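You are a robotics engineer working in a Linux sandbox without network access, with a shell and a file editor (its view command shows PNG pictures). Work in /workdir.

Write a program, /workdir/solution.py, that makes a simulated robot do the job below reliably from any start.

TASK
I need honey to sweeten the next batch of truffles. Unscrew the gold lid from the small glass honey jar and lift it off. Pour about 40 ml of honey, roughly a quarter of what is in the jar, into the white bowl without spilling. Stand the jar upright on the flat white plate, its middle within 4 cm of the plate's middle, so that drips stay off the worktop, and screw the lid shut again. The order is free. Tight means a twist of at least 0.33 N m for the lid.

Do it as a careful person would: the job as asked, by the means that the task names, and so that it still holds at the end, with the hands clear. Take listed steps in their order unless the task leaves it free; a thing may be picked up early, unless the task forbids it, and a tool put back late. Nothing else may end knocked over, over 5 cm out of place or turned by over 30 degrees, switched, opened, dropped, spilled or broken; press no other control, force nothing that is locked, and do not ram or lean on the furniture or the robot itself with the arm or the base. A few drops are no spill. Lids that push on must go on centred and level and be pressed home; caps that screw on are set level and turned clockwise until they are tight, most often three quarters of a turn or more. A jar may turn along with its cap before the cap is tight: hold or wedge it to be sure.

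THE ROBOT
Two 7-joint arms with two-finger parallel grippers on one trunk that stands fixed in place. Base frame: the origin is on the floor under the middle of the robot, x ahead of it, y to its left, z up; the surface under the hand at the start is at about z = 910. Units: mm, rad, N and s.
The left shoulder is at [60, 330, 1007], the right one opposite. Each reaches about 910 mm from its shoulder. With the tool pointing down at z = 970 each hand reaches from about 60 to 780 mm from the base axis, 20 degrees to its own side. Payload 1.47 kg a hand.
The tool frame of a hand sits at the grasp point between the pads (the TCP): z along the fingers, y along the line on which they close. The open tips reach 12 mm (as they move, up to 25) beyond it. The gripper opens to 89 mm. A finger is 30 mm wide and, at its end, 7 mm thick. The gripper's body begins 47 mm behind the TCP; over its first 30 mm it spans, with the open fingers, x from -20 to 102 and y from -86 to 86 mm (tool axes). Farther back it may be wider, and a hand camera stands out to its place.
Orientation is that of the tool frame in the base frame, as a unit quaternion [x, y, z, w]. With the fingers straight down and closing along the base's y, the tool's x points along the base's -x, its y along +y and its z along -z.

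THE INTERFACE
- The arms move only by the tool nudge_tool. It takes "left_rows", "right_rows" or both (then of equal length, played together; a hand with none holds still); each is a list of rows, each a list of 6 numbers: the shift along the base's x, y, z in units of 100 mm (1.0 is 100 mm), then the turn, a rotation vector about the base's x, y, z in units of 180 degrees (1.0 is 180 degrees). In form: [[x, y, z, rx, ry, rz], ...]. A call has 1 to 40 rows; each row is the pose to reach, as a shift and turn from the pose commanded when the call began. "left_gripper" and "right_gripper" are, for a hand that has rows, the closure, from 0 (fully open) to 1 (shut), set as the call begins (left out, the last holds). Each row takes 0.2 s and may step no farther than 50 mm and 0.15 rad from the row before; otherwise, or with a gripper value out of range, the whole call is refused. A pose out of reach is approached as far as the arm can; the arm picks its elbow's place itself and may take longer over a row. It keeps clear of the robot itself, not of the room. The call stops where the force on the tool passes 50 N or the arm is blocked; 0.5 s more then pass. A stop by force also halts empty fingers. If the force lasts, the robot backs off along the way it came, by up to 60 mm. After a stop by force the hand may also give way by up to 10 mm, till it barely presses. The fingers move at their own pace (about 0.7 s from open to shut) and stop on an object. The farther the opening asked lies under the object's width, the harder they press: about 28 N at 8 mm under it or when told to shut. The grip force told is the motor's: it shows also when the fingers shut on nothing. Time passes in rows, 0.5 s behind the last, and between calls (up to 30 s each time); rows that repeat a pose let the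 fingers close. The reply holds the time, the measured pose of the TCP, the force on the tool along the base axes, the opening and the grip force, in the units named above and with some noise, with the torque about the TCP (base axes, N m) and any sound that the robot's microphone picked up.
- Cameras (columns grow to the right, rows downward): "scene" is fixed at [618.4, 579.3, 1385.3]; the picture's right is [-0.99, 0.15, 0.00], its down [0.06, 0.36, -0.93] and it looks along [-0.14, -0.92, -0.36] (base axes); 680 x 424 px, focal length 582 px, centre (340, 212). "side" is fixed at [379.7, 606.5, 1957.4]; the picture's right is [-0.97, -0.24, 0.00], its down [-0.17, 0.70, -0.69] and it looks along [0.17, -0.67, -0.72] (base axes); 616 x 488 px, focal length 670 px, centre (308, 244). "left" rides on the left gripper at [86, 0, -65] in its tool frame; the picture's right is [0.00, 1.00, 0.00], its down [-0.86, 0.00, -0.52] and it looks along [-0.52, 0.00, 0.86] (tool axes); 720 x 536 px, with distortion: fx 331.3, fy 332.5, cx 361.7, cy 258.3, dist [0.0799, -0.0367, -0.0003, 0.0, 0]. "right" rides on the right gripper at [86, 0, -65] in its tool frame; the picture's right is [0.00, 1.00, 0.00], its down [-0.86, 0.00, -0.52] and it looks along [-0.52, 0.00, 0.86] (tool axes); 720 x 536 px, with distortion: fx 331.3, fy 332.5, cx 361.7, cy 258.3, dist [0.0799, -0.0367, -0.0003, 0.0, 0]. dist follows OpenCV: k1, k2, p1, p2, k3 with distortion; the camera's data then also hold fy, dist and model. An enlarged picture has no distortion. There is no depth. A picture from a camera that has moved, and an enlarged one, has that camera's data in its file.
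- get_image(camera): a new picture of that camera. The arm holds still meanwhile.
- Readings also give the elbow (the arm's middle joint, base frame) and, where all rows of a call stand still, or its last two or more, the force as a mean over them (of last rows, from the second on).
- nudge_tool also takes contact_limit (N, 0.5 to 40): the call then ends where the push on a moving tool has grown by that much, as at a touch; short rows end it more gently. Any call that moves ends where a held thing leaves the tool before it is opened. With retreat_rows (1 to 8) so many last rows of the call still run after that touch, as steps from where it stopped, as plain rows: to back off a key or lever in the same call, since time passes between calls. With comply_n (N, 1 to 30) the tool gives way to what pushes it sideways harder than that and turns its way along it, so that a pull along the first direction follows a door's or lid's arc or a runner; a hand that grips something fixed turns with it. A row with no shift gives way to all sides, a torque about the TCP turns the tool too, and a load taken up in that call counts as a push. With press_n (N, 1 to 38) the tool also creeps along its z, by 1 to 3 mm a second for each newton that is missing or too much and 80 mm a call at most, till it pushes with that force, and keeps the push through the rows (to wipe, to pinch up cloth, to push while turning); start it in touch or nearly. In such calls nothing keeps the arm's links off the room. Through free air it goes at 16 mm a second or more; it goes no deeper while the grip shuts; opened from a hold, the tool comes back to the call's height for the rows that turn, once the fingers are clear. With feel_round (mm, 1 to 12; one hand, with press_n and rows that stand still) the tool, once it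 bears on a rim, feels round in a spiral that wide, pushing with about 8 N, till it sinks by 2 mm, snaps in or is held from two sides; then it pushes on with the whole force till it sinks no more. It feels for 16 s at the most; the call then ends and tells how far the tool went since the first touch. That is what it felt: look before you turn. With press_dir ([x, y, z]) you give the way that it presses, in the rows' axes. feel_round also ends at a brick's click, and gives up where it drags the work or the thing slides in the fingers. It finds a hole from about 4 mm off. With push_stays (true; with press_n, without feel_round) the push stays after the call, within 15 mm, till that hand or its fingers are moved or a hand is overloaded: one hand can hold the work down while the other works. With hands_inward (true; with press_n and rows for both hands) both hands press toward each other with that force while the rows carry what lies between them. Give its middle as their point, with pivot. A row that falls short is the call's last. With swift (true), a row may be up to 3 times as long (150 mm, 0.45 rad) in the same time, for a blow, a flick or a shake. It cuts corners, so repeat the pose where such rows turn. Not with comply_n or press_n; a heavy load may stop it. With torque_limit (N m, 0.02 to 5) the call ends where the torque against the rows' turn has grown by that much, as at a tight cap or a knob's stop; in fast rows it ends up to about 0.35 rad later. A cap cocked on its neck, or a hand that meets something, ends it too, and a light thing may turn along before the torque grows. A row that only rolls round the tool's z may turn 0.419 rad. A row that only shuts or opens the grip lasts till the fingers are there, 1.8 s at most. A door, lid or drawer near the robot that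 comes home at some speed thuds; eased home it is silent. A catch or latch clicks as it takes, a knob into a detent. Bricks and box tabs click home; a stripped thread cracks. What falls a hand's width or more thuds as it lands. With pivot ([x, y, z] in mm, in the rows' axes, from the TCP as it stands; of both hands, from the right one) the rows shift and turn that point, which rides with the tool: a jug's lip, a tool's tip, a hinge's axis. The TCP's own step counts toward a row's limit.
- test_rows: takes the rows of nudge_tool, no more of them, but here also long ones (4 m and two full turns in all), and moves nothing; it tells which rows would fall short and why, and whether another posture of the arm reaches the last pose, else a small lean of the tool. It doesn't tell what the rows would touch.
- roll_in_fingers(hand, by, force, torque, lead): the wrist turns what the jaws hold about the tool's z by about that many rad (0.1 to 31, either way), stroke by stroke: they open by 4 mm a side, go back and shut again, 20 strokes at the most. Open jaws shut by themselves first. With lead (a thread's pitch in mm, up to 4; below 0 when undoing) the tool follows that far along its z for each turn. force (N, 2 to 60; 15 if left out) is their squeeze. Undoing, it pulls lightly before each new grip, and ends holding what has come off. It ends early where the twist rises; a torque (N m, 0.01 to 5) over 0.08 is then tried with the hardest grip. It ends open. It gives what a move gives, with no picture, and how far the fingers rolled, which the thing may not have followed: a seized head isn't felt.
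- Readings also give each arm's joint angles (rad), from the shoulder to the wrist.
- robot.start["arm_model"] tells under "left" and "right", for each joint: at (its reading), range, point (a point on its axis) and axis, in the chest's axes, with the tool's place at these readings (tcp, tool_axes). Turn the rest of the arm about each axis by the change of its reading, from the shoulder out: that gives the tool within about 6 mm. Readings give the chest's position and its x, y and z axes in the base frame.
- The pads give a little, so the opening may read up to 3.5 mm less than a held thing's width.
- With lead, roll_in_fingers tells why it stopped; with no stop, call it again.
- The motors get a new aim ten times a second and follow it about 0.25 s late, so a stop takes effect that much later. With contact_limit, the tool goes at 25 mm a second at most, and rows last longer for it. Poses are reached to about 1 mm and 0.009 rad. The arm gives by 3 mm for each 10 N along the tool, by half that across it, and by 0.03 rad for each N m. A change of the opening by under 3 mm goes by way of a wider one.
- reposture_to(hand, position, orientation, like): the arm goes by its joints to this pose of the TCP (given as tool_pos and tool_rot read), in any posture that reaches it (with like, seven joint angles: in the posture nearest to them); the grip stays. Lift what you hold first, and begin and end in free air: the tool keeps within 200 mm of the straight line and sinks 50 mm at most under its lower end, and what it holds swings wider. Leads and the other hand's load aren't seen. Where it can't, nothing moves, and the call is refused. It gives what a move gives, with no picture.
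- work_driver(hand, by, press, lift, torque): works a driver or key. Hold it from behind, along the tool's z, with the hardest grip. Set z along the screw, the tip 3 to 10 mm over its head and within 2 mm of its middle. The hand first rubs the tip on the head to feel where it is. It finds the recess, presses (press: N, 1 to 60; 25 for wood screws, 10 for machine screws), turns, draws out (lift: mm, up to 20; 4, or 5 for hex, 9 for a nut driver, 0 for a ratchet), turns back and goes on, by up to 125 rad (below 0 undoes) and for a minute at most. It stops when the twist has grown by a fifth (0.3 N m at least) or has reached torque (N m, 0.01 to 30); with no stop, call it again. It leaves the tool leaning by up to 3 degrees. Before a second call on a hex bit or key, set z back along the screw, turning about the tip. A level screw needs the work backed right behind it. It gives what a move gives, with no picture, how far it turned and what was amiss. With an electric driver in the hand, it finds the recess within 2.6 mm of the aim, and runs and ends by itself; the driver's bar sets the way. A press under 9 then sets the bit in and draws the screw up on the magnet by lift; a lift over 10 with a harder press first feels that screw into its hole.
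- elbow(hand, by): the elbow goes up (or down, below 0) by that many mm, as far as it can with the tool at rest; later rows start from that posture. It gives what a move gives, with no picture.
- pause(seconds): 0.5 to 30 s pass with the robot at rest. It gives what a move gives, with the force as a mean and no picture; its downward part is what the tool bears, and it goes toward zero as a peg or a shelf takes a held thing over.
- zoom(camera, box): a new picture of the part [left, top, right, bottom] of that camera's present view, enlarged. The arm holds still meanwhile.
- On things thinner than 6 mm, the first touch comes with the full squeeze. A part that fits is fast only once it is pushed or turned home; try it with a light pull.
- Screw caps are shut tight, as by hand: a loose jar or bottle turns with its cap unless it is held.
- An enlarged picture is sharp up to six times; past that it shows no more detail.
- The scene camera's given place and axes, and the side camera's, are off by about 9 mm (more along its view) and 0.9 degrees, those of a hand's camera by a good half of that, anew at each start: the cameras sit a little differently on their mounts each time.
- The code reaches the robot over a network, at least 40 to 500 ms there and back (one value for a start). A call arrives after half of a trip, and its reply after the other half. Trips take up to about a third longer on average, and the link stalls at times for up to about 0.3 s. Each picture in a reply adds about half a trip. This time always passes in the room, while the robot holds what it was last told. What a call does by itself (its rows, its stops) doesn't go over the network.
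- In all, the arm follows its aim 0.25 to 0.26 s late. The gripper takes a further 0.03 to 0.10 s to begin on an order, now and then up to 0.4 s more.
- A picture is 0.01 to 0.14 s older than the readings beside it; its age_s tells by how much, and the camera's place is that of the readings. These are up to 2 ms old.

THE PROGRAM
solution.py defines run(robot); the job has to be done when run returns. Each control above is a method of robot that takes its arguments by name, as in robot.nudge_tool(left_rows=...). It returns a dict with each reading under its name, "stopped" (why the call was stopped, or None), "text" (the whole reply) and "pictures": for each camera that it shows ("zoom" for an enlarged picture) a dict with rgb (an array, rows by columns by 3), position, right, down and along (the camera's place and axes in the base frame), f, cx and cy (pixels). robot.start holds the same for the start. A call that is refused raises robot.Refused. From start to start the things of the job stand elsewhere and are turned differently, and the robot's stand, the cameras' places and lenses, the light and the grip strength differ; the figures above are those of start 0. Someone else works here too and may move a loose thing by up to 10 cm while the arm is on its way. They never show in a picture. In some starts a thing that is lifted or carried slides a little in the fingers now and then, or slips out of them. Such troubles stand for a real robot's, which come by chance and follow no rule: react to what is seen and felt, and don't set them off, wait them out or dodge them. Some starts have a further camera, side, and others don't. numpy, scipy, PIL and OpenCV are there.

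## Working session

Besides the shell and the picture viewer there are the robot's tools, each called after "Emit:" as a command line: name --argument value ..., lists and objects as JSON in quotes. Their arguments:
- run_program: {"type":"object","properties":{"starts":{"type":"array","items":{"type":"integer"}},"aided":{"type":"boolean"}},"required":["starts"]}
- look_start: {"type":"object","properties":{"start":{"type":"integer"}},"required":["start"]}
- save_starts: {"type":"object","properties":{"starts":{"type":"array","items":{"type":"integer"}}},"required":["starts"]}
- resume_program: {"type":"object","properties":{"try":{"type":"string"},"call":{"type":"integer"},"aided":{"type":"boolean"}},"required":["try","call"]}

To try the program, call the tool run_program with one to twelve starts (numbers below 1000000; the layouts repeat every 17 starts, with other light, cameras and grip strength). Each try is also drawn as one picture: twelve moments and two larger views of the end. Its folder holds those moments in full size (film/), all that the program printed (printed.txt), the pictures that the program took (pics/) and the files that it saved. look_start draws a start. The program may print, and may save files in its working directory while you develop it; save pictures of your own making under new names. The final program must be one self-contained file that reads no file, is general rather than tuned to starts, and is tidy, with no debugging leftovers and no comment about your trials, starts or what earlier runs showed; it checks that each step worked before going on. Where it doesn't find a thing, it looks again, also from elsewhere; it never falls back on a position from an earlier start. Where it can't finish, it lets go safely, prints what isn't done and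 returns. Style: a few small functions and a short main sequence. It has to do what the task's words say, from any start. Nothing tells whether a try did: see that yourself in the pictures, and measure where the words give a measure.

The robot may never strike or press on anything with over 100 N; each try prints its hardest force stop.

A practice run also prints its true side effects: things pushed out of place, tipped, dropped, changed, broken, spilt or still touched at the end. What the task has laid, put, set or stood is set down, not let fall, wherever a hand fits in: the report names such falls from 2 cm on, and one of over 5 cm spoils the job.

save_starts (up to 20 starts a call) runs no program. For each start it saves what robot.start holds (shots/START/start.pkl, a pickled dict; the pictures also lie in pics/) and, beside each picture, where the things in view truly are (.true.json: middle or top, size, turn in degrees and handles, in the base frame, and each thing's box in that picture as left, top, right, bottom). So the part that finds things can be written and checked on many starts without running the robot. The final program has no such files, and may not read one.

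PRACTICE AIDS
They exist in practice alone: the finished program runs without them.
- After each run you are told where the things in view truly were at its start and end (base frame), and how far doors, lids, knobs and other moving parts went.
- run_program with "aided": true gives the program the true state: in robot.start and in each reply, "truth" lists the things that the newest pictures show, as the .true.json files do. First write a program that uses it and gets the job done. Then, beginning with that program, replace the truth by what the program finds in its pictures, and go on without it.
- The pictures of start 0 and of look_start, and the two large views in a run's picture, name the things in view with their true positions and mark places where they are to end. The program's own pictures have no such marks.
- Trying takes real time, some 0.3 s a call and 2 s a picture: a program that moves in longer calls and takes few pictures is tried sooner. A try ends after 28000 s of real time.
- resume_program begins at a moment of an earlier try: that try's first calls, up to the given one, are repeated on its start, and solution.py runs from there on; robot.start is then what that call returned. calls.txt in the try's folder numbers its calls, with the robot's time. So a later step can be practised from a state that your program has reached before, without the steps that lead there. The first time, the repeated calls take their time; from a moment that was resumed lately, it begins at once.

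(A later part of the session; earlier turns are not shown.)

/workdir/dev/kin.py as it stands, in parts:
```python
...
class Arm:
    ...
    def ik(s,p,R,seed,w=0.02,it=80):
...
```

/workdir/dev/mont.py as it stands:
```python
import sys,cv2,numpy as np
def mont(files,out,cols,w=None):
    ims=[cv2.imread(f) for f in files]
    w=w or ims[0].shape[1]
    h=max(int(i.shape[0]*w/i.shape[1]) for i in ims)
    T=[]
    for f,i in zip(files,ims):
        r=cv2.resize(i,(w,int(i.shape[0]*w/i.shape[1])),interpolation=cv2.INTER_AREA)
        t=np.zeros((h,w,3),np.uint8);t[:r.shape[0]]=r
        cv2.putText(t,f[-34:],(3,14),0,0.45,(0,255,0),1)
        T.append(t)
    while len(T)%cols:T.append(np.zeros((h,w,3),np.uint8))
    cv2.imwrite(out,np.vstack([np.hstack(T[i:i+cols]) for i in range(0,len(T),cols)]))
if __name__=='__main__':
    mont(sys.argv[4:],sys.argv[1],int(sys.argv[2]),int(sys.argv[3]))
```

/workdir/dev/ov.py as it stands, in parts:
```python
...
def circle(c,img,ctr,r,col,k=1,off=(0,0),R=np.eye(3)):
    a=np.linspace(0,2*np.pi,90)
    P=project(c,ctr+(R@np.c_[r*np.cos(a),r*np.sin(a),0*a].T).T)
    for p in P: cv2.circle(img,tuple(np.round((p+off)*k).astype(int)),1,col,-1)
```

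View /workdir/dev/m.png

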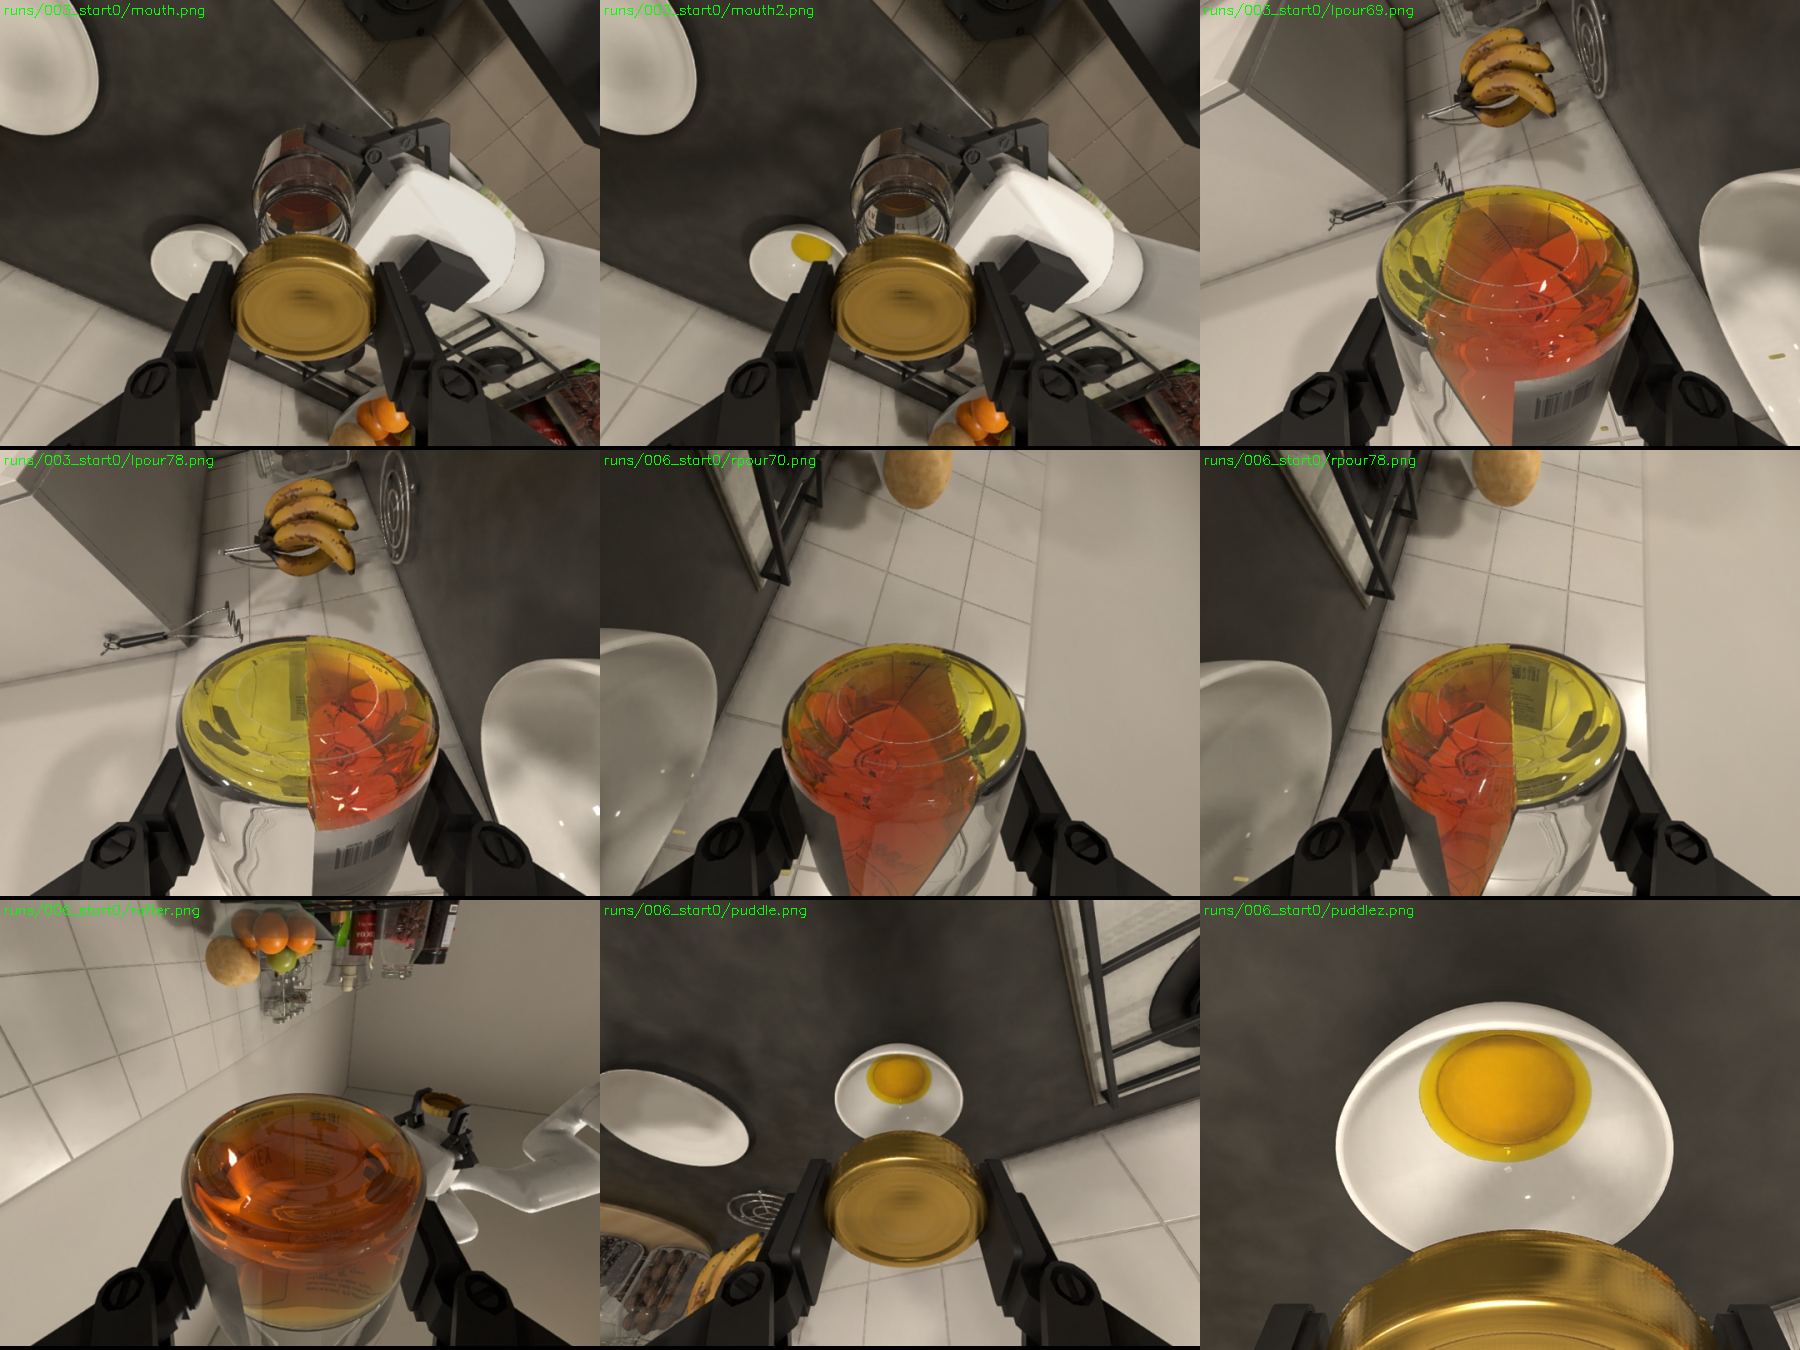

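```bash
cd /workdir; for r in 007 008 009 010 011 012; do echo $r; grep -E "^(TARGET|DEG|HOLD)" runs/${r}_start0/solution.py; cat runs/${r}_start0/printed.txt | cut -c1-200; done; python3 dev/mont.py dev/m.png 4 480 runs/012_start0/base{0,1,2,3}.png runs/012_start0/base45.png runs/006_start0/rpour62.png runs/007_start0/base.png runs/008_start0/base.png runs/009_start0/base.png runs/010_start0/base.png runs/011_start0/base.png runs/011_start0/base45.png
```

```text
007
TARGET=[600,-170];DEG=72;HOLD=6
46.1 54.880476984307975
48.0 71.82508440033567
54.6 71.82508440033567 [0.104, 0.699, 0.632, 0.317]
56.6
008
TARGET=[600,-170];DEG=70;HOLD=6
46.1 54.880476984307975
48.0 70.06188662397719
54.6 70.06188662397719 [0.093, 0.7, 0.628, 0.327]
56.6
009
TARGET=[600,-170];DEG=70;HOLD=20
46.1 54.880476984307975
48.0 70.06188662397719
68.6 70.06188662397719 [0.093, 0.7, 0.628, 0.327]
70.8
010
TARGET=[600,-170];DEG=74.5;HOLD=4
46.1 54.880476984307975
48.1 74.52098529569656
52.8 74.52098529569656 [0.12, 0.696, 0.64, 0.302]
55.2
011
TARGET=[600,-170];DEG=115;HOLD=5
45.3 54.7646725100667
50.6 115.24511947264259
56.2 115.24511947264259 [0.355, 0.612, 0.704, 0.06]
59.8
012
TARGET=[600,-170];DEG=74.5;HOLD=[1,2.4,3,4]
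45.9 55.03969237765296
48.0 74.29935455436198
49.7 74.29935455436198 [0.118, 0.698, 0.639, 0.302]
53.3 74.29935455436198 [0.118, 0.698, 0.639, 0.302]
57.6 74.29935455436198 [0.118, 0.698, 0.639, 0.302]
62.8 74.29935455436198 [0.118, 0.698, 0.639, 0.302]
65.2
```

View /workdir/dev/m.png

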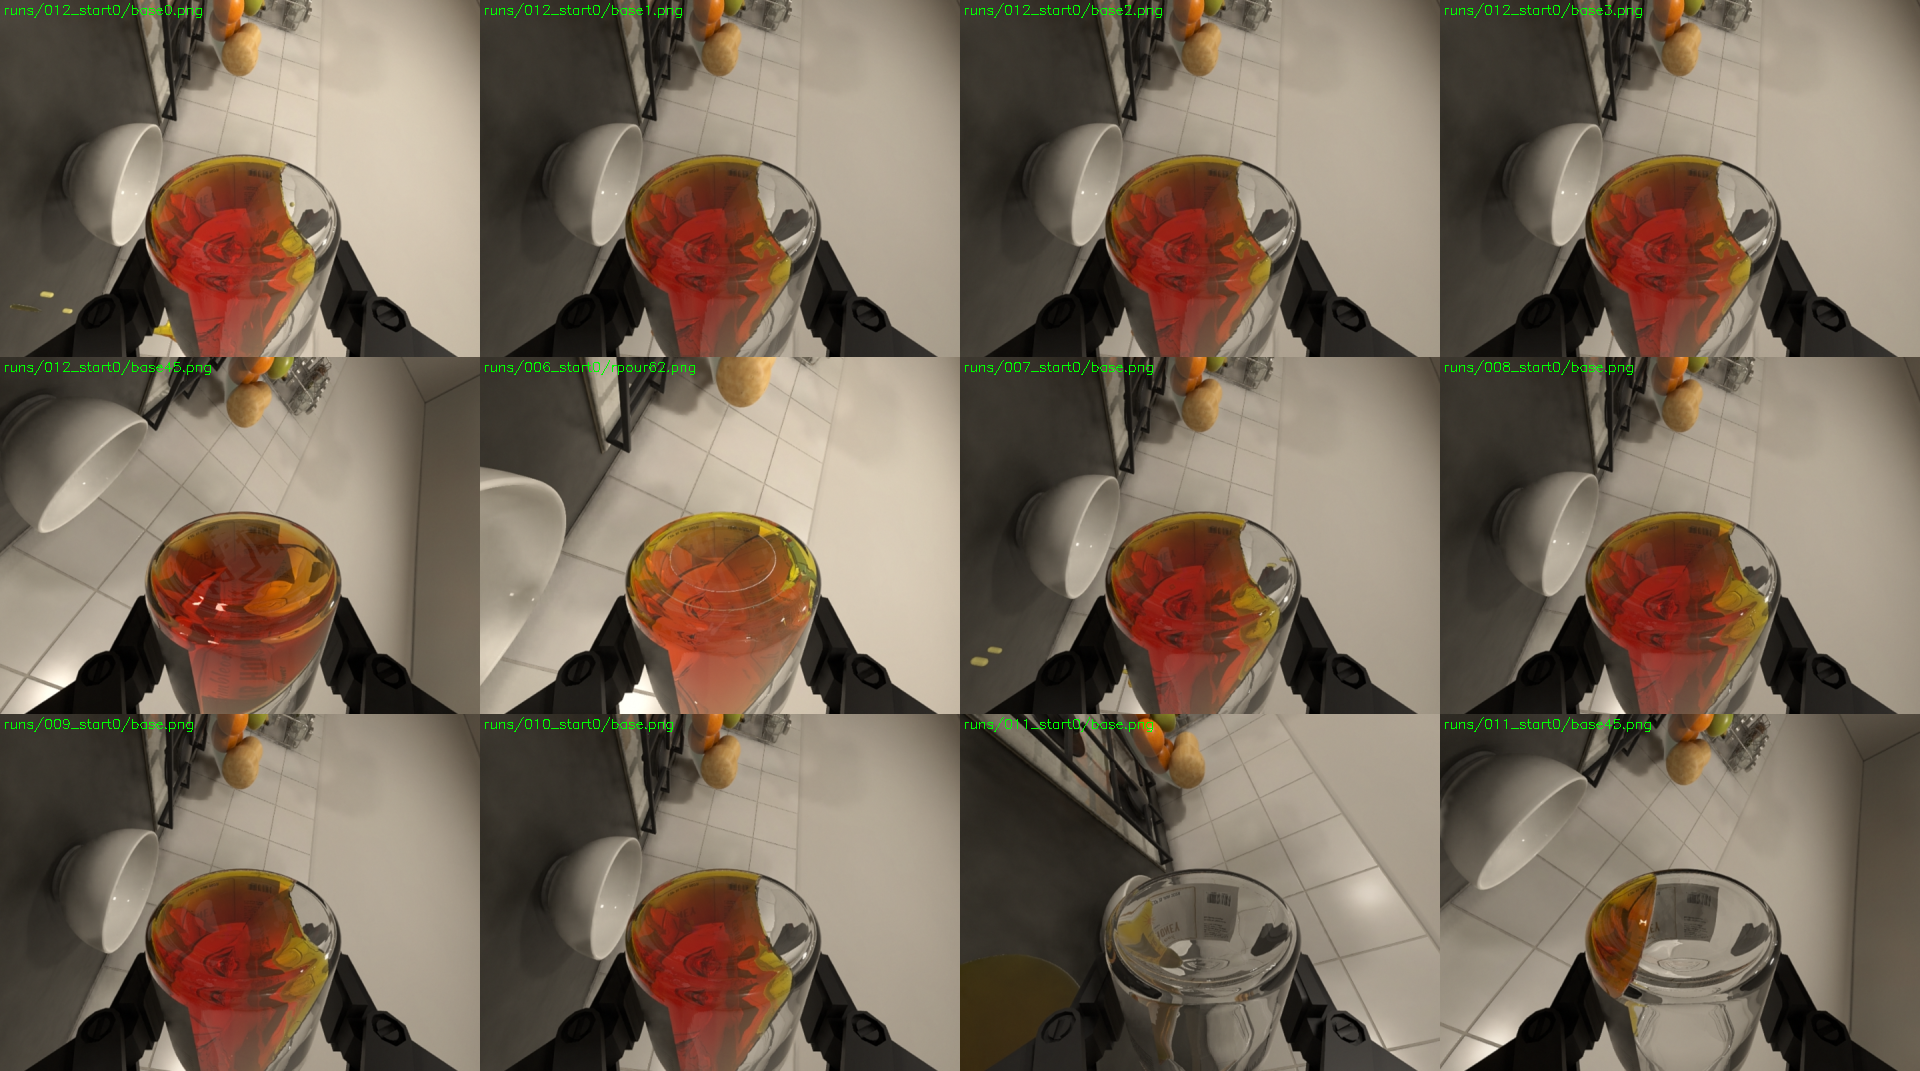

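```bash
cd /workdir; ls -ld --time-style=full-iso runs/*/printed.txt; cat runs/005_start0/calls.txt | cut -c1-200; cat runs/012_start0/calls.txt | cut -c1-160; ls runs/012_start0/pics | head
```

```text
-rw-r--r-- 1 agent agent 9752 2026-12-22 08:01:35.840250652 +0000 runs/002_start0/printed.txt
-rw-r--r-- 1 agent agent 3238 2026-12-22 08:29:09.305935697 +0000 runs/003_start0/printed.txt
-rw-r--r-- 1 agent agent 1919 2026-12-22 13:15:10.803934950 +0000 runs/004_start0/printed.txt
-rw-r--r-- 1 agent agent 1864 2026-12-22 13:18:44.147671397 +0000 runs/005_start0/printed.txt
-rw-r--r-- 1 agent agent 3481 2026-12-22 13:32:32.836698408 +0000 runs/006_start0/printed.txt
-rw-r--r-- 1 agent agent  104 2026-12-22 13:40:29.685395186 +0000 runs/007_start0/printed.txt
-rw-r--r-- 1 agent agent  102 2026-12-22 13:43:41.266898530 +0000 runs/008_start0/printed.txt
-rw-r--r-- 1 agent agent  102 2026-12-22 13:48:31.872024909 +0000 runs/009_start0/printed.txt
-rw-r--r-- 1 agent agent  102 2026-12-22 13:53:23.871967873 +0000 runs/010_start0/printed.txt
-rw-r--r-- 1 agent agent  103 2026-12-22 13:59:04.715643479 +0000 runs/011_start0/printed.txt
-rw-r--r-- 1 agent agent  259 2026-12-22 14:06:37.527598870 +0000 runs/012_start0/printed.txt
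1 2.2 s nudge_tool
2 3.9 s nudge_tool
3 5.7 s nudge_tool
4 7.3 s nudge_tool
5 9.0 s nudge_tool
6 11.7 s pause
7 16.3 s reposture_to
8 16.4 s get_image
9 18.6 s nudge_tool
10 20.4 s nudge_tool
11 21.5 s nudge_tool
12 24.2 s pause
13 25.9 s nudge_tool
14 35.9 s roll_in_fingers
15 37.0 s nudge_tool
16 39.2 s nudge_tool
17 49.9 s pause
1 2.2 s nudge_tool
2 3.9 s nudge_tool
3 5.7 s nudge_tool
4 7.3 s nudge_tool
5 9.0 s nudge_tool
6 11.7 s pause
7 16.3 s reposture_to
8 16.4 s get_image
9 18.6 s nudge_tool
10 20.4 s nudge_tool
11 21.5 s nudge_tool
12 24.2 s pause
13 25.9 s nudge_tool
14 35.9 s roll_in_fingers
15 37.0 s nudge_tool
16 39.2 s nudge_tool
17 40.4 s pause
18 43.3 s nudge_tool
19 45.9 s nudge_tool
20 48.0 s nudge_tool
21 49.7 s pause
22 49.9 s get_image
23 50.1 s zoom
24 53.3 s pause
25 53.5 s get_image
26 53.8 s zoom
27 57.6 s pause
28 57.7 s get_image
29 58.0 s zoom
30 62.8 s pause
31 63.0 s get_image
32 63.3 s zoom
33 65.2 s nudge_tool
34 67.4 s pause
35 67.6 s get_image
36 69.8 s nudge_tool
030_right.json
030_right.png
031_zoom.json
031_zoom.png
033_right.json
033_right.png
034_zoom.json
034_zoom.png
037_right.json
037_right.png
```

```bash
cd /workdir; cat > dev/ik2.py <<'E'
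import sys; sys.path.insert(0,'dev')
from kin import *
np.set_printoptions(precision=2,suppress=True,linewidth=200)
L=Arm('left')
print(L.lim)
def rz(a): return Rot.from_rotvec([0,0,a]).as_matrix()
def side2(az):
    z=np.array([np.cos(az),np.sin(az),0]); x=np.array([0,0,-1.]); return np.c_[x,np.cross(z,x),z]
q0,e=L.ik(np.array([470,-70,1114.]),side2(np.radians(-75)),[.576,-0.11,-0.042,2.304,2.105,0.955,0.768])
print(q0,e)
bowls=[(729,-58),(694,-143),(399,53),(738,45),(516,-8),(617,-114),(552,23),(626,-335),(669,-22),(524,-163),(480,-29),(594,-33),(754,-77),(486,33),(578,-52),(477,-50),(682,-45),(340,120),(330,-20),(400,150),(830,-120),(690,-390)]
def path(b,az):
    R0=side2(np.radians(az)); q=q0.copy(); worst=0; qs=[]
    sg=-1; dirv=R0@rz(sg*np.pi/2)@[-1,0,0]
    lipT=np.array([-54,0,0])+25*(R0.T@dirv)
    def pose(deg):
        R=R0@rz(sg*np.radians(deg)); p=np.r_[b,0]-R@lipT; p[2]=np.interp(deg,[0,30,60],[1114,1105,1080]); return p,R
    p1,_=pose(0)
    for s in np.linspace(0,1,10):
        q,e=L.ik(np.array([470,-70,1114.])*(1-s)+p1*s,side2(np.radians(-75*(1-s)+az*s)),q); worst=max(worst,e); qs.append(q)
    for d in range(0,91,10):
        q,e=L.ik(*pose(d),q); worst=max(worst,e); qs.append(q)
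    qs=np.array(qs)
    margin=np.minimum(qs-L.lim[:,0],L.lim[:,1]-qs).min()
    return worst,margin,q
for b in bowls:
    d=np.array(b)-[60,330]
    s=f"{b} d={np.hypot(*d):.0f} bear={np.degrees(np.arctan2(d[1],d[0])):.0f}: "
    for az in (-30,-45,-60,-75,-90,-105,-120):
        w,m,q=path(b,az)
        s+=f" {az}:"+("X      " if w>2e-3 else f"{q[3]:.1f}/{q[5]:.1f}")
    print(s)
E
python3 dev/ik2.py
```

```text
[[-3.05  3.05]
 [-2.02  2.06]
 [-3.05  3.05]
 [-0.05  3.16]
 [-3.05  3.05]
 [-1.66  3.11]
 [-3.05  3.05]]
[ 0.58 -0.11 -0.04  2.3   2.11  0.94  0.77] 3.649364993328771e-05
(729, -58) d=773 bear=-30:  -30:X       -45:1.6/0.5 -60:1.7/0.8 -75:1.6/1.1 -90:1.4/1.4 -105:X       -120:X      
(694, -143) d=791 bear=-37:  -30:X       -45:1.5/0.4 -60:1.6/0.6 -75:1.5/0.9 -90:1.4/1.2 -105:1.0/1.5 -120:X      
(399, 53) d=438 bear=-39:  -30:2.6/0.3 -45:2.8/0.6 -60:2.8/0.5 -75:2.9/0.9 -90:2.7/1.3 -105:2.5/1.7 -120:2.3/1.9
(738, 45) d=735 bear=-23:  -30:X       -45:1.8/0.7 -60:1.8/1.0 -75:1.7/1.3 -90:1.4/1.6 -105:X       -120:X      
(516, -8) d=568 bear=-37:  -30:X       -45:X       -60:2.5/0.8 -75:2.4/1.1 -90:2.3/1.4 -105:2.1/1.7 -120:1.8/2.0
(617, -114) d=712 bear=-39:  -30:X       -45:X       -60:1.9/0.7 -75:1.9/0.9 -90:1.8/1.2 -105:1.5/1.5 -120:1.1/1.8
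(552, 23) d=580 bear=-32:  -30:X       -45:2.4/0.7 -60:2.4/0.9 -75:2.4/1.2 -90:2.2/1.5 -105:2.0/1.8 -120:1.6/2.1
(626, -335) d=873 bear=-50:  -30:X       -45:X       -60:0.7/0.1 -75:1.0/0.4 -90:1.0/0.8 -105:X       -120:X      
(669, -22) d=703 bear=-30:  -30:X       -45:1.9/0.6 -60:2.0/0.8 -75:1.9/1.1 -90:1.7/1.4 -105:1.4/1.7 -120:X      
(524, -163) d=677 bear=-47:  -30:X       -45:X       -60:2.0/0.6 -75:2.1/0.8 -90:2.0/1.1 -105:1.8/1.4 -120:1.6/1.7
(480, -29) d=553 bear=-41:  -30:X       -45:X       -60:2.5/0.7 -75:2.5/1.0 -90:2.4/1.3 -105:2.2/1.6 -120:1.9/1.9
(594, -33) d=646 bear=-34:  -30:X       -45:2.1/0.6 -60:2.2/0.8 -75:2.2/1.1 -90:2.0/1.4 -105:1.7/1.7 -120:1.4/2.0
(754, -77) d=805 bear=-30:  -30:X       -45:1.4/0.4 -60:1.5/0.7 -75:1.4/1.0 -90:1.2/1.4 -105:X       -120:X      
(486, 33) d=519 bear=-35:  -30:X       -45:2.6/0.6 -60:2.6/0.8 -75:2.6/1.1 -90:2.4/1.4 -105:2.2/1.7 -120:1.9/2.0
(578, -52) d=644 bear=-36:  -30:X       -45:2.1/0.6 -60:2.2/0.8 -75:2.2/1.0 -90:2.0/1.3 -105:1.8/1.6 -120:1.5/1.9
(477, -50) d=564 bear=-42:  -30:X       -45:X       -60:2.5/0.7 -75:2.5/1.0 -90:2.4/1.3 -105:2.2/1.6 -120:1.9/1.8
(682, -45) d=726 bear=-31:  -30:X       -45:1.8/0.6 -60:1.9/0.8 -75:1.8/1.1 -90:1.6/1.4 -105:1.3/1.7 -120:X      
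(340, 120) d=350 bear=-37:  -30:2.9/0.1 -45:3.0/0.3 -60:3.1/0.2 -75:X       -90:2.9/1.5 -105:2.7/1.8 -120:2.4/2.0
(330, -20) d=442 bear=-52:  -30:X       -45:2.7/0.4 -60:X       -75:2.8/0.6 -90:2.8/1.0 -105:2.7/1.4 -120:2.5/1.7
(400, 150) d=385 bear=-28:  -30:2.9/0.4 -45:2.9/0.3 -60:3.0/0.6 -75:2.9/1.2 -90:2.7/1.6 -105:2.5/1.9 -120:2.2/2.1
(830, -120) d=892 bear=-30:  -30:X       -45:0.7/0.2 -60:0.9/0.6 -75:X       -90:X       -105:X       -120:X      
(690, -390) d=957 bear=-49:  -30:X       -45:X       -60:X       -75:X       -90:X       -105:X       -120:X      
```

```bash
cd /workdir; python3 dev/mont.py dev/m.png 4 480 $(for i in $(seq 1 16); do echo shots/$i/pics/000_right.png; done); python3 - <<'E'
import pickle,numpy as np
for i in range(17):
    s=pickle.load(open(f'/workdir/shots/{i}/start.pkl','rb'))
    c=s['pictures']['right']
    print(i,s['left_tool_pos'],s['right_tool_pos'],s['right_tool_rot'],s['right_joint angles'],c['rgb'].shape,c['f'],c['cx'],c['cy'],c['dist'],list(s['pictures']))
print(s.keys()); print(c.keys())
E
```

```text
0 [314.8, 59.3, 1272.3] [372.9, -317.8, 1246.5] [0.0, 1.0, 0.0, 0.0] [1.583, -0.737, -0.707, 1.522, -0.548, 2.147, -2.443] (536, 720, 3) 331.3 361.7 258.3 [ 0.0799 -0.0367 -0.0003  0.      0.    ] ['scene', 'right', 'left', 'side']
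1 [319.9, -9.8, 1223.0] [285.9, -267.6, 1255.6] [0.0, 1.0, 0.0, 0.0] [1.241, -0.698, -0.407, 1.665, -0.302, 2.112, -2.379] (536, 720, 3) 331.3 361.7 258.3 [ 0.0799 -0.0367 -0.0003  0.      0.    ] ['scene', 'right', 'left', 'side']
2 [377.4, 104.7, 1218.7] [340.4, -193.8, 1209.6] [0.0, 1.0, 0.0, 0.0] [1.161, -0.508, -0.435, 1.744, -0.215, 1.859, -2.429] (536, 720, 3) 331.3 361.7 258.3 [ 0.0799 -0.0367 -0.0003  0.      0.    ] ['scene', 'right', 'left', 'side']
3 [391.3, 13.0, 1188.9] [277.1, -276.6, 1261.3] [0.0, 1.0, 0.0, 0.0] [1.114, -0.688, -0.358, 1.658, -0.264, 2.122, -2.449] (536, 720, 3) 331.3 361.7 258.3 [ 0.0799 -0.0367 -0.0003  0.      0.    ] ['scene', 'right', 'left', 'side']
4 [320.2, 8.5, 1250.8] [318.1, -336.2, 1261.0] [0.0, 1.0, 0.0, 0.0] [1.569, -0.848, -0.55, 1.553, -0.545, 2.279, -2.334] (536, 720, 3) 331.3 361.7 258.3 [ 0.0799 -0.0367 -0.0003  0.      0.    ] ['scene', 'right', 'left', 'side']
5 [317.6, -42.9, 1188.8] [326.6, -396.7, 1229.5] [0.0, 1.0, 0.0, 0.0] [-0.991, -0.592, 0.396, 1.728, 0.234, 1.958, 2.574] (536, 720, 3) 331.3 361.7 258.3 [ 0.0799 -0.0367 -0.0003  0.      0.    ] ['scene', 'right', 'left', 'side']
6 [320.5, 8.9, 1258.2] [278.8, -275.2, 1222.3] [0.0, 1.0, 0.0, 0.0] [1.147, -0.782, -0.374, 1.834, -0.291, 2.035, -2.4] (536, 720, 3) 331.3 361.7 258.3 [ 0.0799 -0.0367 -0.0003  0.      0.    ] ['scene', 'right', 'left', 'side']
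7 [320.4, -12.1, 1216.0] [328.1, -422.3, 1236.7] [0.0, 1.0, 0.0, 0.0] [-1.054, -0.545, 0.4, 1.679, 0.22, 1.963, 2.519] (536, 720, 3) 331.3 361.7 258.3 [ 0.0799 -0.0367 -0.0003  0.      0.    ] ['scene', 'right', 'left', 'side']
8 [388.2, 52.2, 1268.7] [280.6, -272.7, 1278.2] [0.0, 1.0, 0.0, 0.0] [1.321, -0.677, -0.422, 1.555, -0.323, 2.194, -2.349] (536, 720, 3) 331.3 361.7 258.3 [ 0.0799 -0.0367 -0.0003  0.      0.    ] ['scene', 'right', 'left', 'side']
9 [461.8, 24.1, 1246.1] [328.3, -326.3, 1279.9] [0.001, 1.0, 0.0, 0.0] [1.623, -0.77, -0.588, 1.436, -0.548, 2.306, -2.353] (536, 720, 3) 331.3 361.7 258.3 [ 0.0799 -0.0367 -0.0003  0.      0.    ] ['scene', 'right', 'left', 'side']
10 [460.0, 51.9, 1240.4] [283.6, -270.1, 1252.2] [0.0, 1.0, 0.0, 0.0] [1.143, -0.691, -0.375, 1.689, -0.272, 2.091, -2.429] (536, 720, 3) 331.3 361.7 258.3 [ 0.0799 -0.0367 -0.0003  0.      0.    ] ['scene', 'right', 'left', 'side']
11 [320.4, 4.1, 1244.0] [248.2, -202.2, 1305.9] [0.0, 1.0, 0.0, 0.0] [0.99, -0.48, -0.187, 1.421, -0.105, 2.192, -2.379] (536, 720, 3) 331.3 361.7 258.3 [ 0.0799 -0.0367 -0.0003  0.      0.    ] ['scene', 'right', 'left', 'side']
12 [320.0, 14.5, 1260.9] [268.7, -284.8, 1240.0] [0.0, 1.0, 0.0, 0.0] [1.138, -0.777, -0.356, 1.772, -0.286, 2.098, -2.409] (536, 720, 3) 331.3 361.7 258.3 [ 0.0799 -0.0367 -0.0003  0.      0.    ] ['scene', 'right', 'left', 'side']
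13 [381.3, 88.0, 1189.0] [291.7, -261.1, 1265.5] [0.0, 1.0, 0.0, 0.0] [1.264, -0.654, -0.424, 1.604, -0.298, 2.126, -2.382] (536, 720, 3) 331.3 361.7 258.3 [ 0.0799 -0.0367 -0.0003  0.      0.    ] ['scene', 'right', 'left', 'side']
14 [320.1, -14.1, 1189.0] [270.3, -283.3, 1296.0] [0.0, 1.0, 0.0, 0.001] [1.096, -0.611, -0.349, 1.485, -0.25, 2.22, -2.491] (536, 720, 3) 331.3 361.7 258.3 [ 0.0799 -0.0367 -0.0003  0.      0.    ] ['scene', 'right', 'left', 'side']
15 [315.3, 56.9, 1248.1] [328.2, -213.4, 1277.6] [0.0, 1.0, 0.0, 0.0] [1.45, -0.492, -0.567, 1.442, -0.3, 2.105, -2.358] (536, 720, 3) 331.3 361.7 258.3 [ 0.0799 -0.0367 -0.0003  0.      0.    ] ['scene', 'right', 'left', 'side']
16 [461.7, 23.0, 1243.9] [311.3, -342.7, 1268.1] [0.001, 1.0, 0.0, 0.0] [1.539, -0.836, -0.534, 1.529, -0.534, 2.3, -2.354] (536, 720, 3) 331.3 361.7 258.3 [ 0.0799 -0.0367 -0.0003  0.      0.    ] ['scene', 'right', 'left', 'side']
dict_keys(['stopped', 'text', 't', 'left_tool_pos', 'left_tool_rot', 'left_ft_force', 'left_ft_torque', 'left_width', 'left_grasp_force', 'left_joint angles', 'left_elbow', 'right_tool_pos', 'right_tool_rot', 'right_ft_force', 'right_ft_torque', 'right_width', 'right_grasp_force', 'right_joint angles', 'right_elbow', 'chest position', 'chest axes', 'pictures', 'arm_model'])
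dict_keys(['position', 'right', 'down', 'along', 'f', 'cx', 'cy', 'fy', 'dist', 'model', 'age_s', 'rgb'])
```

View /workdir/dev/m.png

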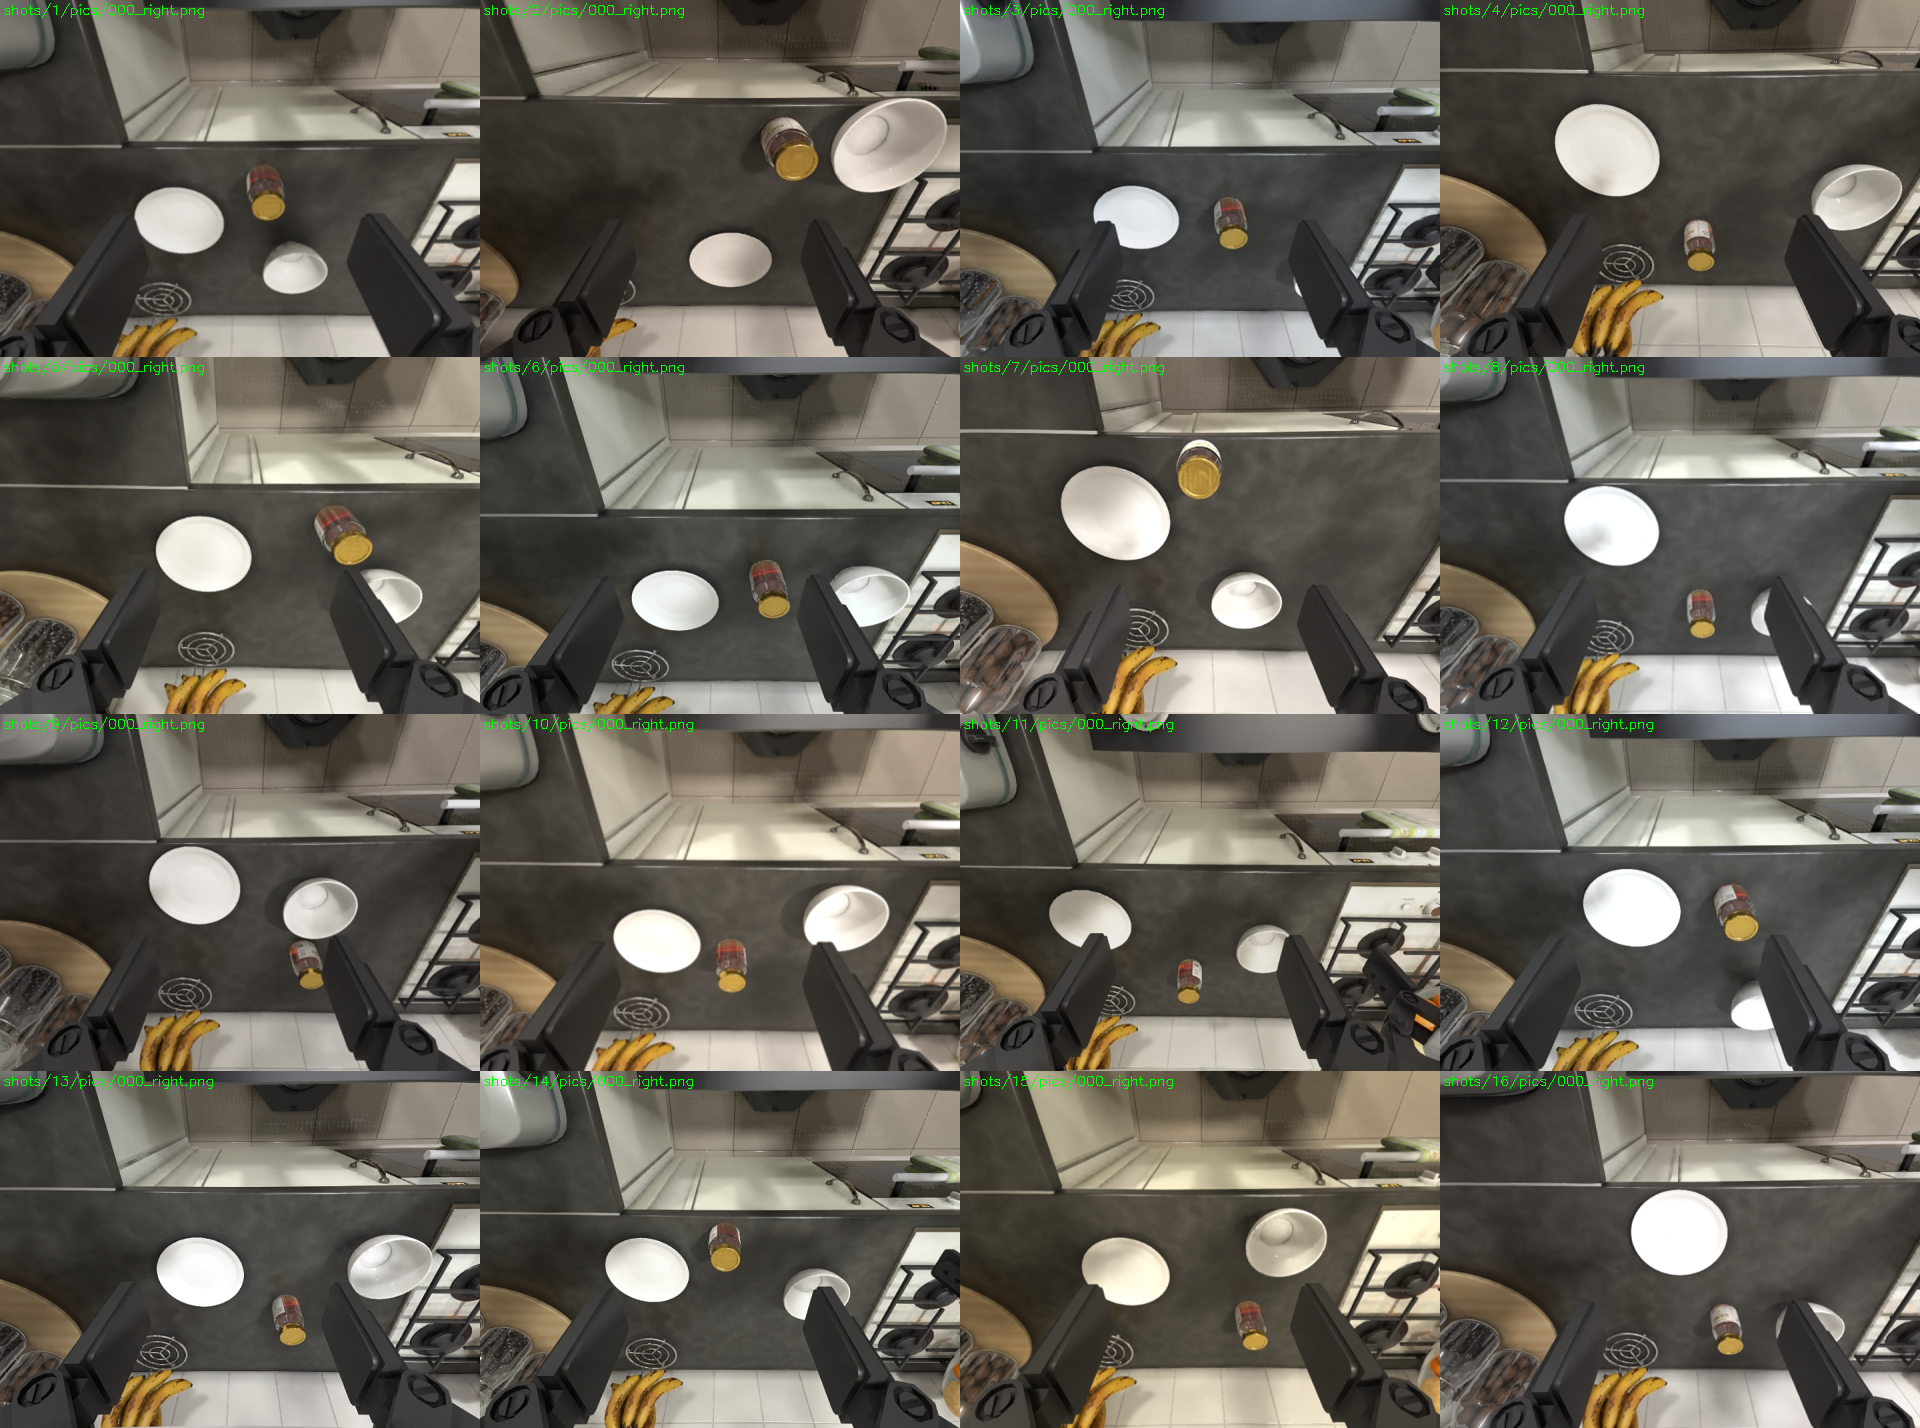

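```bash
cd /workdir; cat > dev/see.py <<'E'
import numpy as np, cv2
from scipy.ndimage import map_coordinates
from scipy.optimize import least_squares
from scipy.spatial.transform import Rotation

TABLE = 910.0
UP = np.array([0.0, 0.0, 1.0])
# Round things: colour, and profile as (radius, depth under the top).
LID = dict(colour="gold", top=99, profile=[(28.5, 0), (30, 2), (30, 14)])
BOWL = dict(colour="white", top=68, profile=[(75, 1), (71, 18), (61, 38), (48, 53)])
PLATE = dict(colour="white", top=20, profile=[(99.5, 1)])


def project(view, points):
    d = np.asarray(points, float) - view["position"]
    depth = np.maximum(d @ view["along"], 1.0)
    x, y = d @ view["right"] / depth, d @ view["down"] / depth
    r2 = np.minimum(x * x + y * y, 2.2)
    k = 1 + view["dist"][0] * r2 + view["dist"][1] * r2 ** 2
    return np.stack([view["cx"] + view["f"] * x * k, view["cy"] + view["fy"] * y * k], -1)


def colour_maps(rgb):
    img = cv2.GaussianBlur(rgb.astype(np.float32), (0, 0), 0.7) + 1
    grey = img.mean(2)
    usable = (grey > np.median(grey)) & (img.max(2) < 250)
    img /= np.median(img[usable] / grey[usable][:, None], axis=0)
    r, g, b = np.moveaxis(img, 2, 0)
    return dict(white=img.min(2) / 255, gold=np.maximum(np.minimum(r, g) - b, 0) / 160,
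                is_white=np.clip((img.min(2) - 90) / 50, 0, 1),
                is_gold=np.clip(((np.minimum(r, g) - b) / (img.max(2) + 20) - 0.2) / 0.15, 0, 1))


def sample(image, pixels, outside=np.nan):
    return map_coordinates(image, [pixels[..., 1], pixels[..., 0]], order=1, cval=outside)


ANGLES = np.linspace(0, 2 * np.pi, 72, endpoint=False)
NORMALS = np.c_[np.cos(ANGLES), np.sin(ANGLES)]
FINE = np.linspace(0, 2 * np.pi, 120, endpoint=False)
CIRCLE = np.c_[np.cos(FINE), np.sin(FINE), 0 * FINE]


def outline(view, profile, top, rot=np.eye(3)):
    points = np.vstack([CIRCLE * r - UP * depth for r, depth in profile])
    pixels = project(view, top + points @ rot.T)
    return pixels[np.argmax(pixels @ NORMALS.T, axis=0)]


def edges(view, colour, pixels, reach):
    steps = np.arange(-reach - 1, reach + 1.1, 0.25)
    values = sample(view[colour], pixels[:, None] + steps[:, None] * NORMALS[:, None])
    drop = np.nan_to_num(values[:, :-8] - values[:, 8:])
    best = drop.argmax(1)
    found = pixels + steps[4:-4][best, None] * NORMALS
    return found, drop.max(1) > 0.07


def misfit(view, profile, top, found, rot=np.eye(3)):
    return ((outline(view, profile, top, rot) - found) * NORMALS).sum(1)


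def refine(view, thing, top):
    top = np.array(top, float)
    for reach in (10, 5, 4):
        found, seen = edges(view, thing["colour"], outline(view, thing["profile"], top), reach)
        if seen.sum() < 20:
            return top, 0.0
        fit = least_squares(lambda p: np.r_[misfit(view, thing["profile"], p, found)[seen], (p[2] - TABLE - thing["top"]) / 3],
                            top, loss="cauchy", f_scale=1.0, diff_step=1e-4, max_nfev=15)
        top = fit.x
    return top, np.sum(np.abs(fit.fun[:-1]) < 1.0) / len(seen) * np.exp(-((top[2] - TABLE - thing["top"]) / 25) ** 2)


def candidates(view, thing, count=3, cell=3.0):
    xs, ys = np.arange(200, 950, cell), np.arange(-800, 350, cell)
    grid = np.stack(np.broadcast_arrays(xs[:, None], ys, TABLE + thing["top"]), -1)
    mask = sample(view["is_" + thing["colour"]], project(view, grid), 0.3)
    radius = thing["profile"][0][0] / cell
    n = int(radius) + 8
    dist = np.hypot(*np.mgrid[-n:n + 1, -n:n + 1])
    inner, outer = (dist < radius - 1) & (dist > radius - 7), (dist > radius + 2) & (dist < radius + 7)
    score = cv2.filter2D(mask, -1, inner / inner.sum() - outer / outer.sum())
    for _ in range(count):
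        i, j = np.unravel_index(score.argmax(), score.shape)
        if score[i, j] > 0.3:
            yield grid[i, j], score[i,j]
        cv2.circle(score, (int(j), int(i)), int(radius), 0, -1)


def locate(view, thing):
    fits = [refine(view, thing, c)+(s,) for c, s in candidates(view, thing)]
    return sorted(fits, key=lambda f: -f[1])
E
cat > dev/t_see.py <<'E'
import sys,pickle,json,time; sys.path.insert(0,'dev')
from see import *
np.set_printoptions(precision=1,suppress=True,linewidth=200)
for i in [int(a) for a in sys.argv[1:]] or range(17):
    s=pickle.load(open(f'shots/{i}/start.pkl','rb'))
    T={}
    for cam in s['pictures']:
        for t in json.load(open(f'shots/{i}/pics/000_{cam}.true.json'))['things']:
            if 'centre' in t: T[t['name']]=np.array(t['centre'])
    for cam in ('right','left'):
        v=dict(s['pictures'][cam]); v={k:(np.array(x) if isinstance(x,list) else x) for k,x in v.items()}; v.update(colour_maps(v['rgb']))
        line=f'{i:2d} {cam:5s}'
        t0=time.time()
        for n,th in (('lid',LID),('cereal bowl',BOWL),('side plate',PLATE)):
            fs=locate(v,th)
            good=[f for f in fs if np.hypot(*(f[0][:2]-T[n][:2]))<25]; bad=[f for f in fs if np.hypot(*(f[0][:2]-T[n][:2]))>=25]
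            line+=f' | {n[-5:]} '+(f'{good[0][0]-np.r_[T[n][:2],TABLE+th["top"]]} q{good[0][1]:.2f} s{good[0][2]:.2f}' if good else 'none').ljust(34)+(f' BAD q{bad[0][1]:.2f} s{bad[0][2]:.2f}' if bad else ' '*16)
        print(line,f'{time.time()-t0:.1f}s')
E
python3 dev/t_see.py
```

```text
 0 right | lid [ 9.5  9.5 -9.8] q0.77 s0.99       BAD q0.06 s0.70 |  bowl none                               BAD q0.03 s0.64 | plate [-0.6  2.9 -0.5] q1.00 s1.00       BAD q0.09 s0.30 0.1s
 0 left  | lid [10.3 -3.5 -8.4] q0.81 s0.99       BAD q0.19 s0.45 |  bowl [-2.2  1.6  4.9] q0.94 s0.87       BAD q0.00 s0.54 | plate [-2.3  3.2  5.2] q0.93 s1.00       BAD q0.22 s0.35 0.2sTraceback (most recent call last):
  File "/workdir/dev/t_see.py", line 16, in <module>
    good=[f for f in fs if np.hypot(*(f[0][:2]-T[n][:2]))<25]; bad=[f for f in fs if np.hypot(*(f[0][:2]-T[n][:2]))>=25]
                                               ~^^^
KeyError: 'side plate'
```

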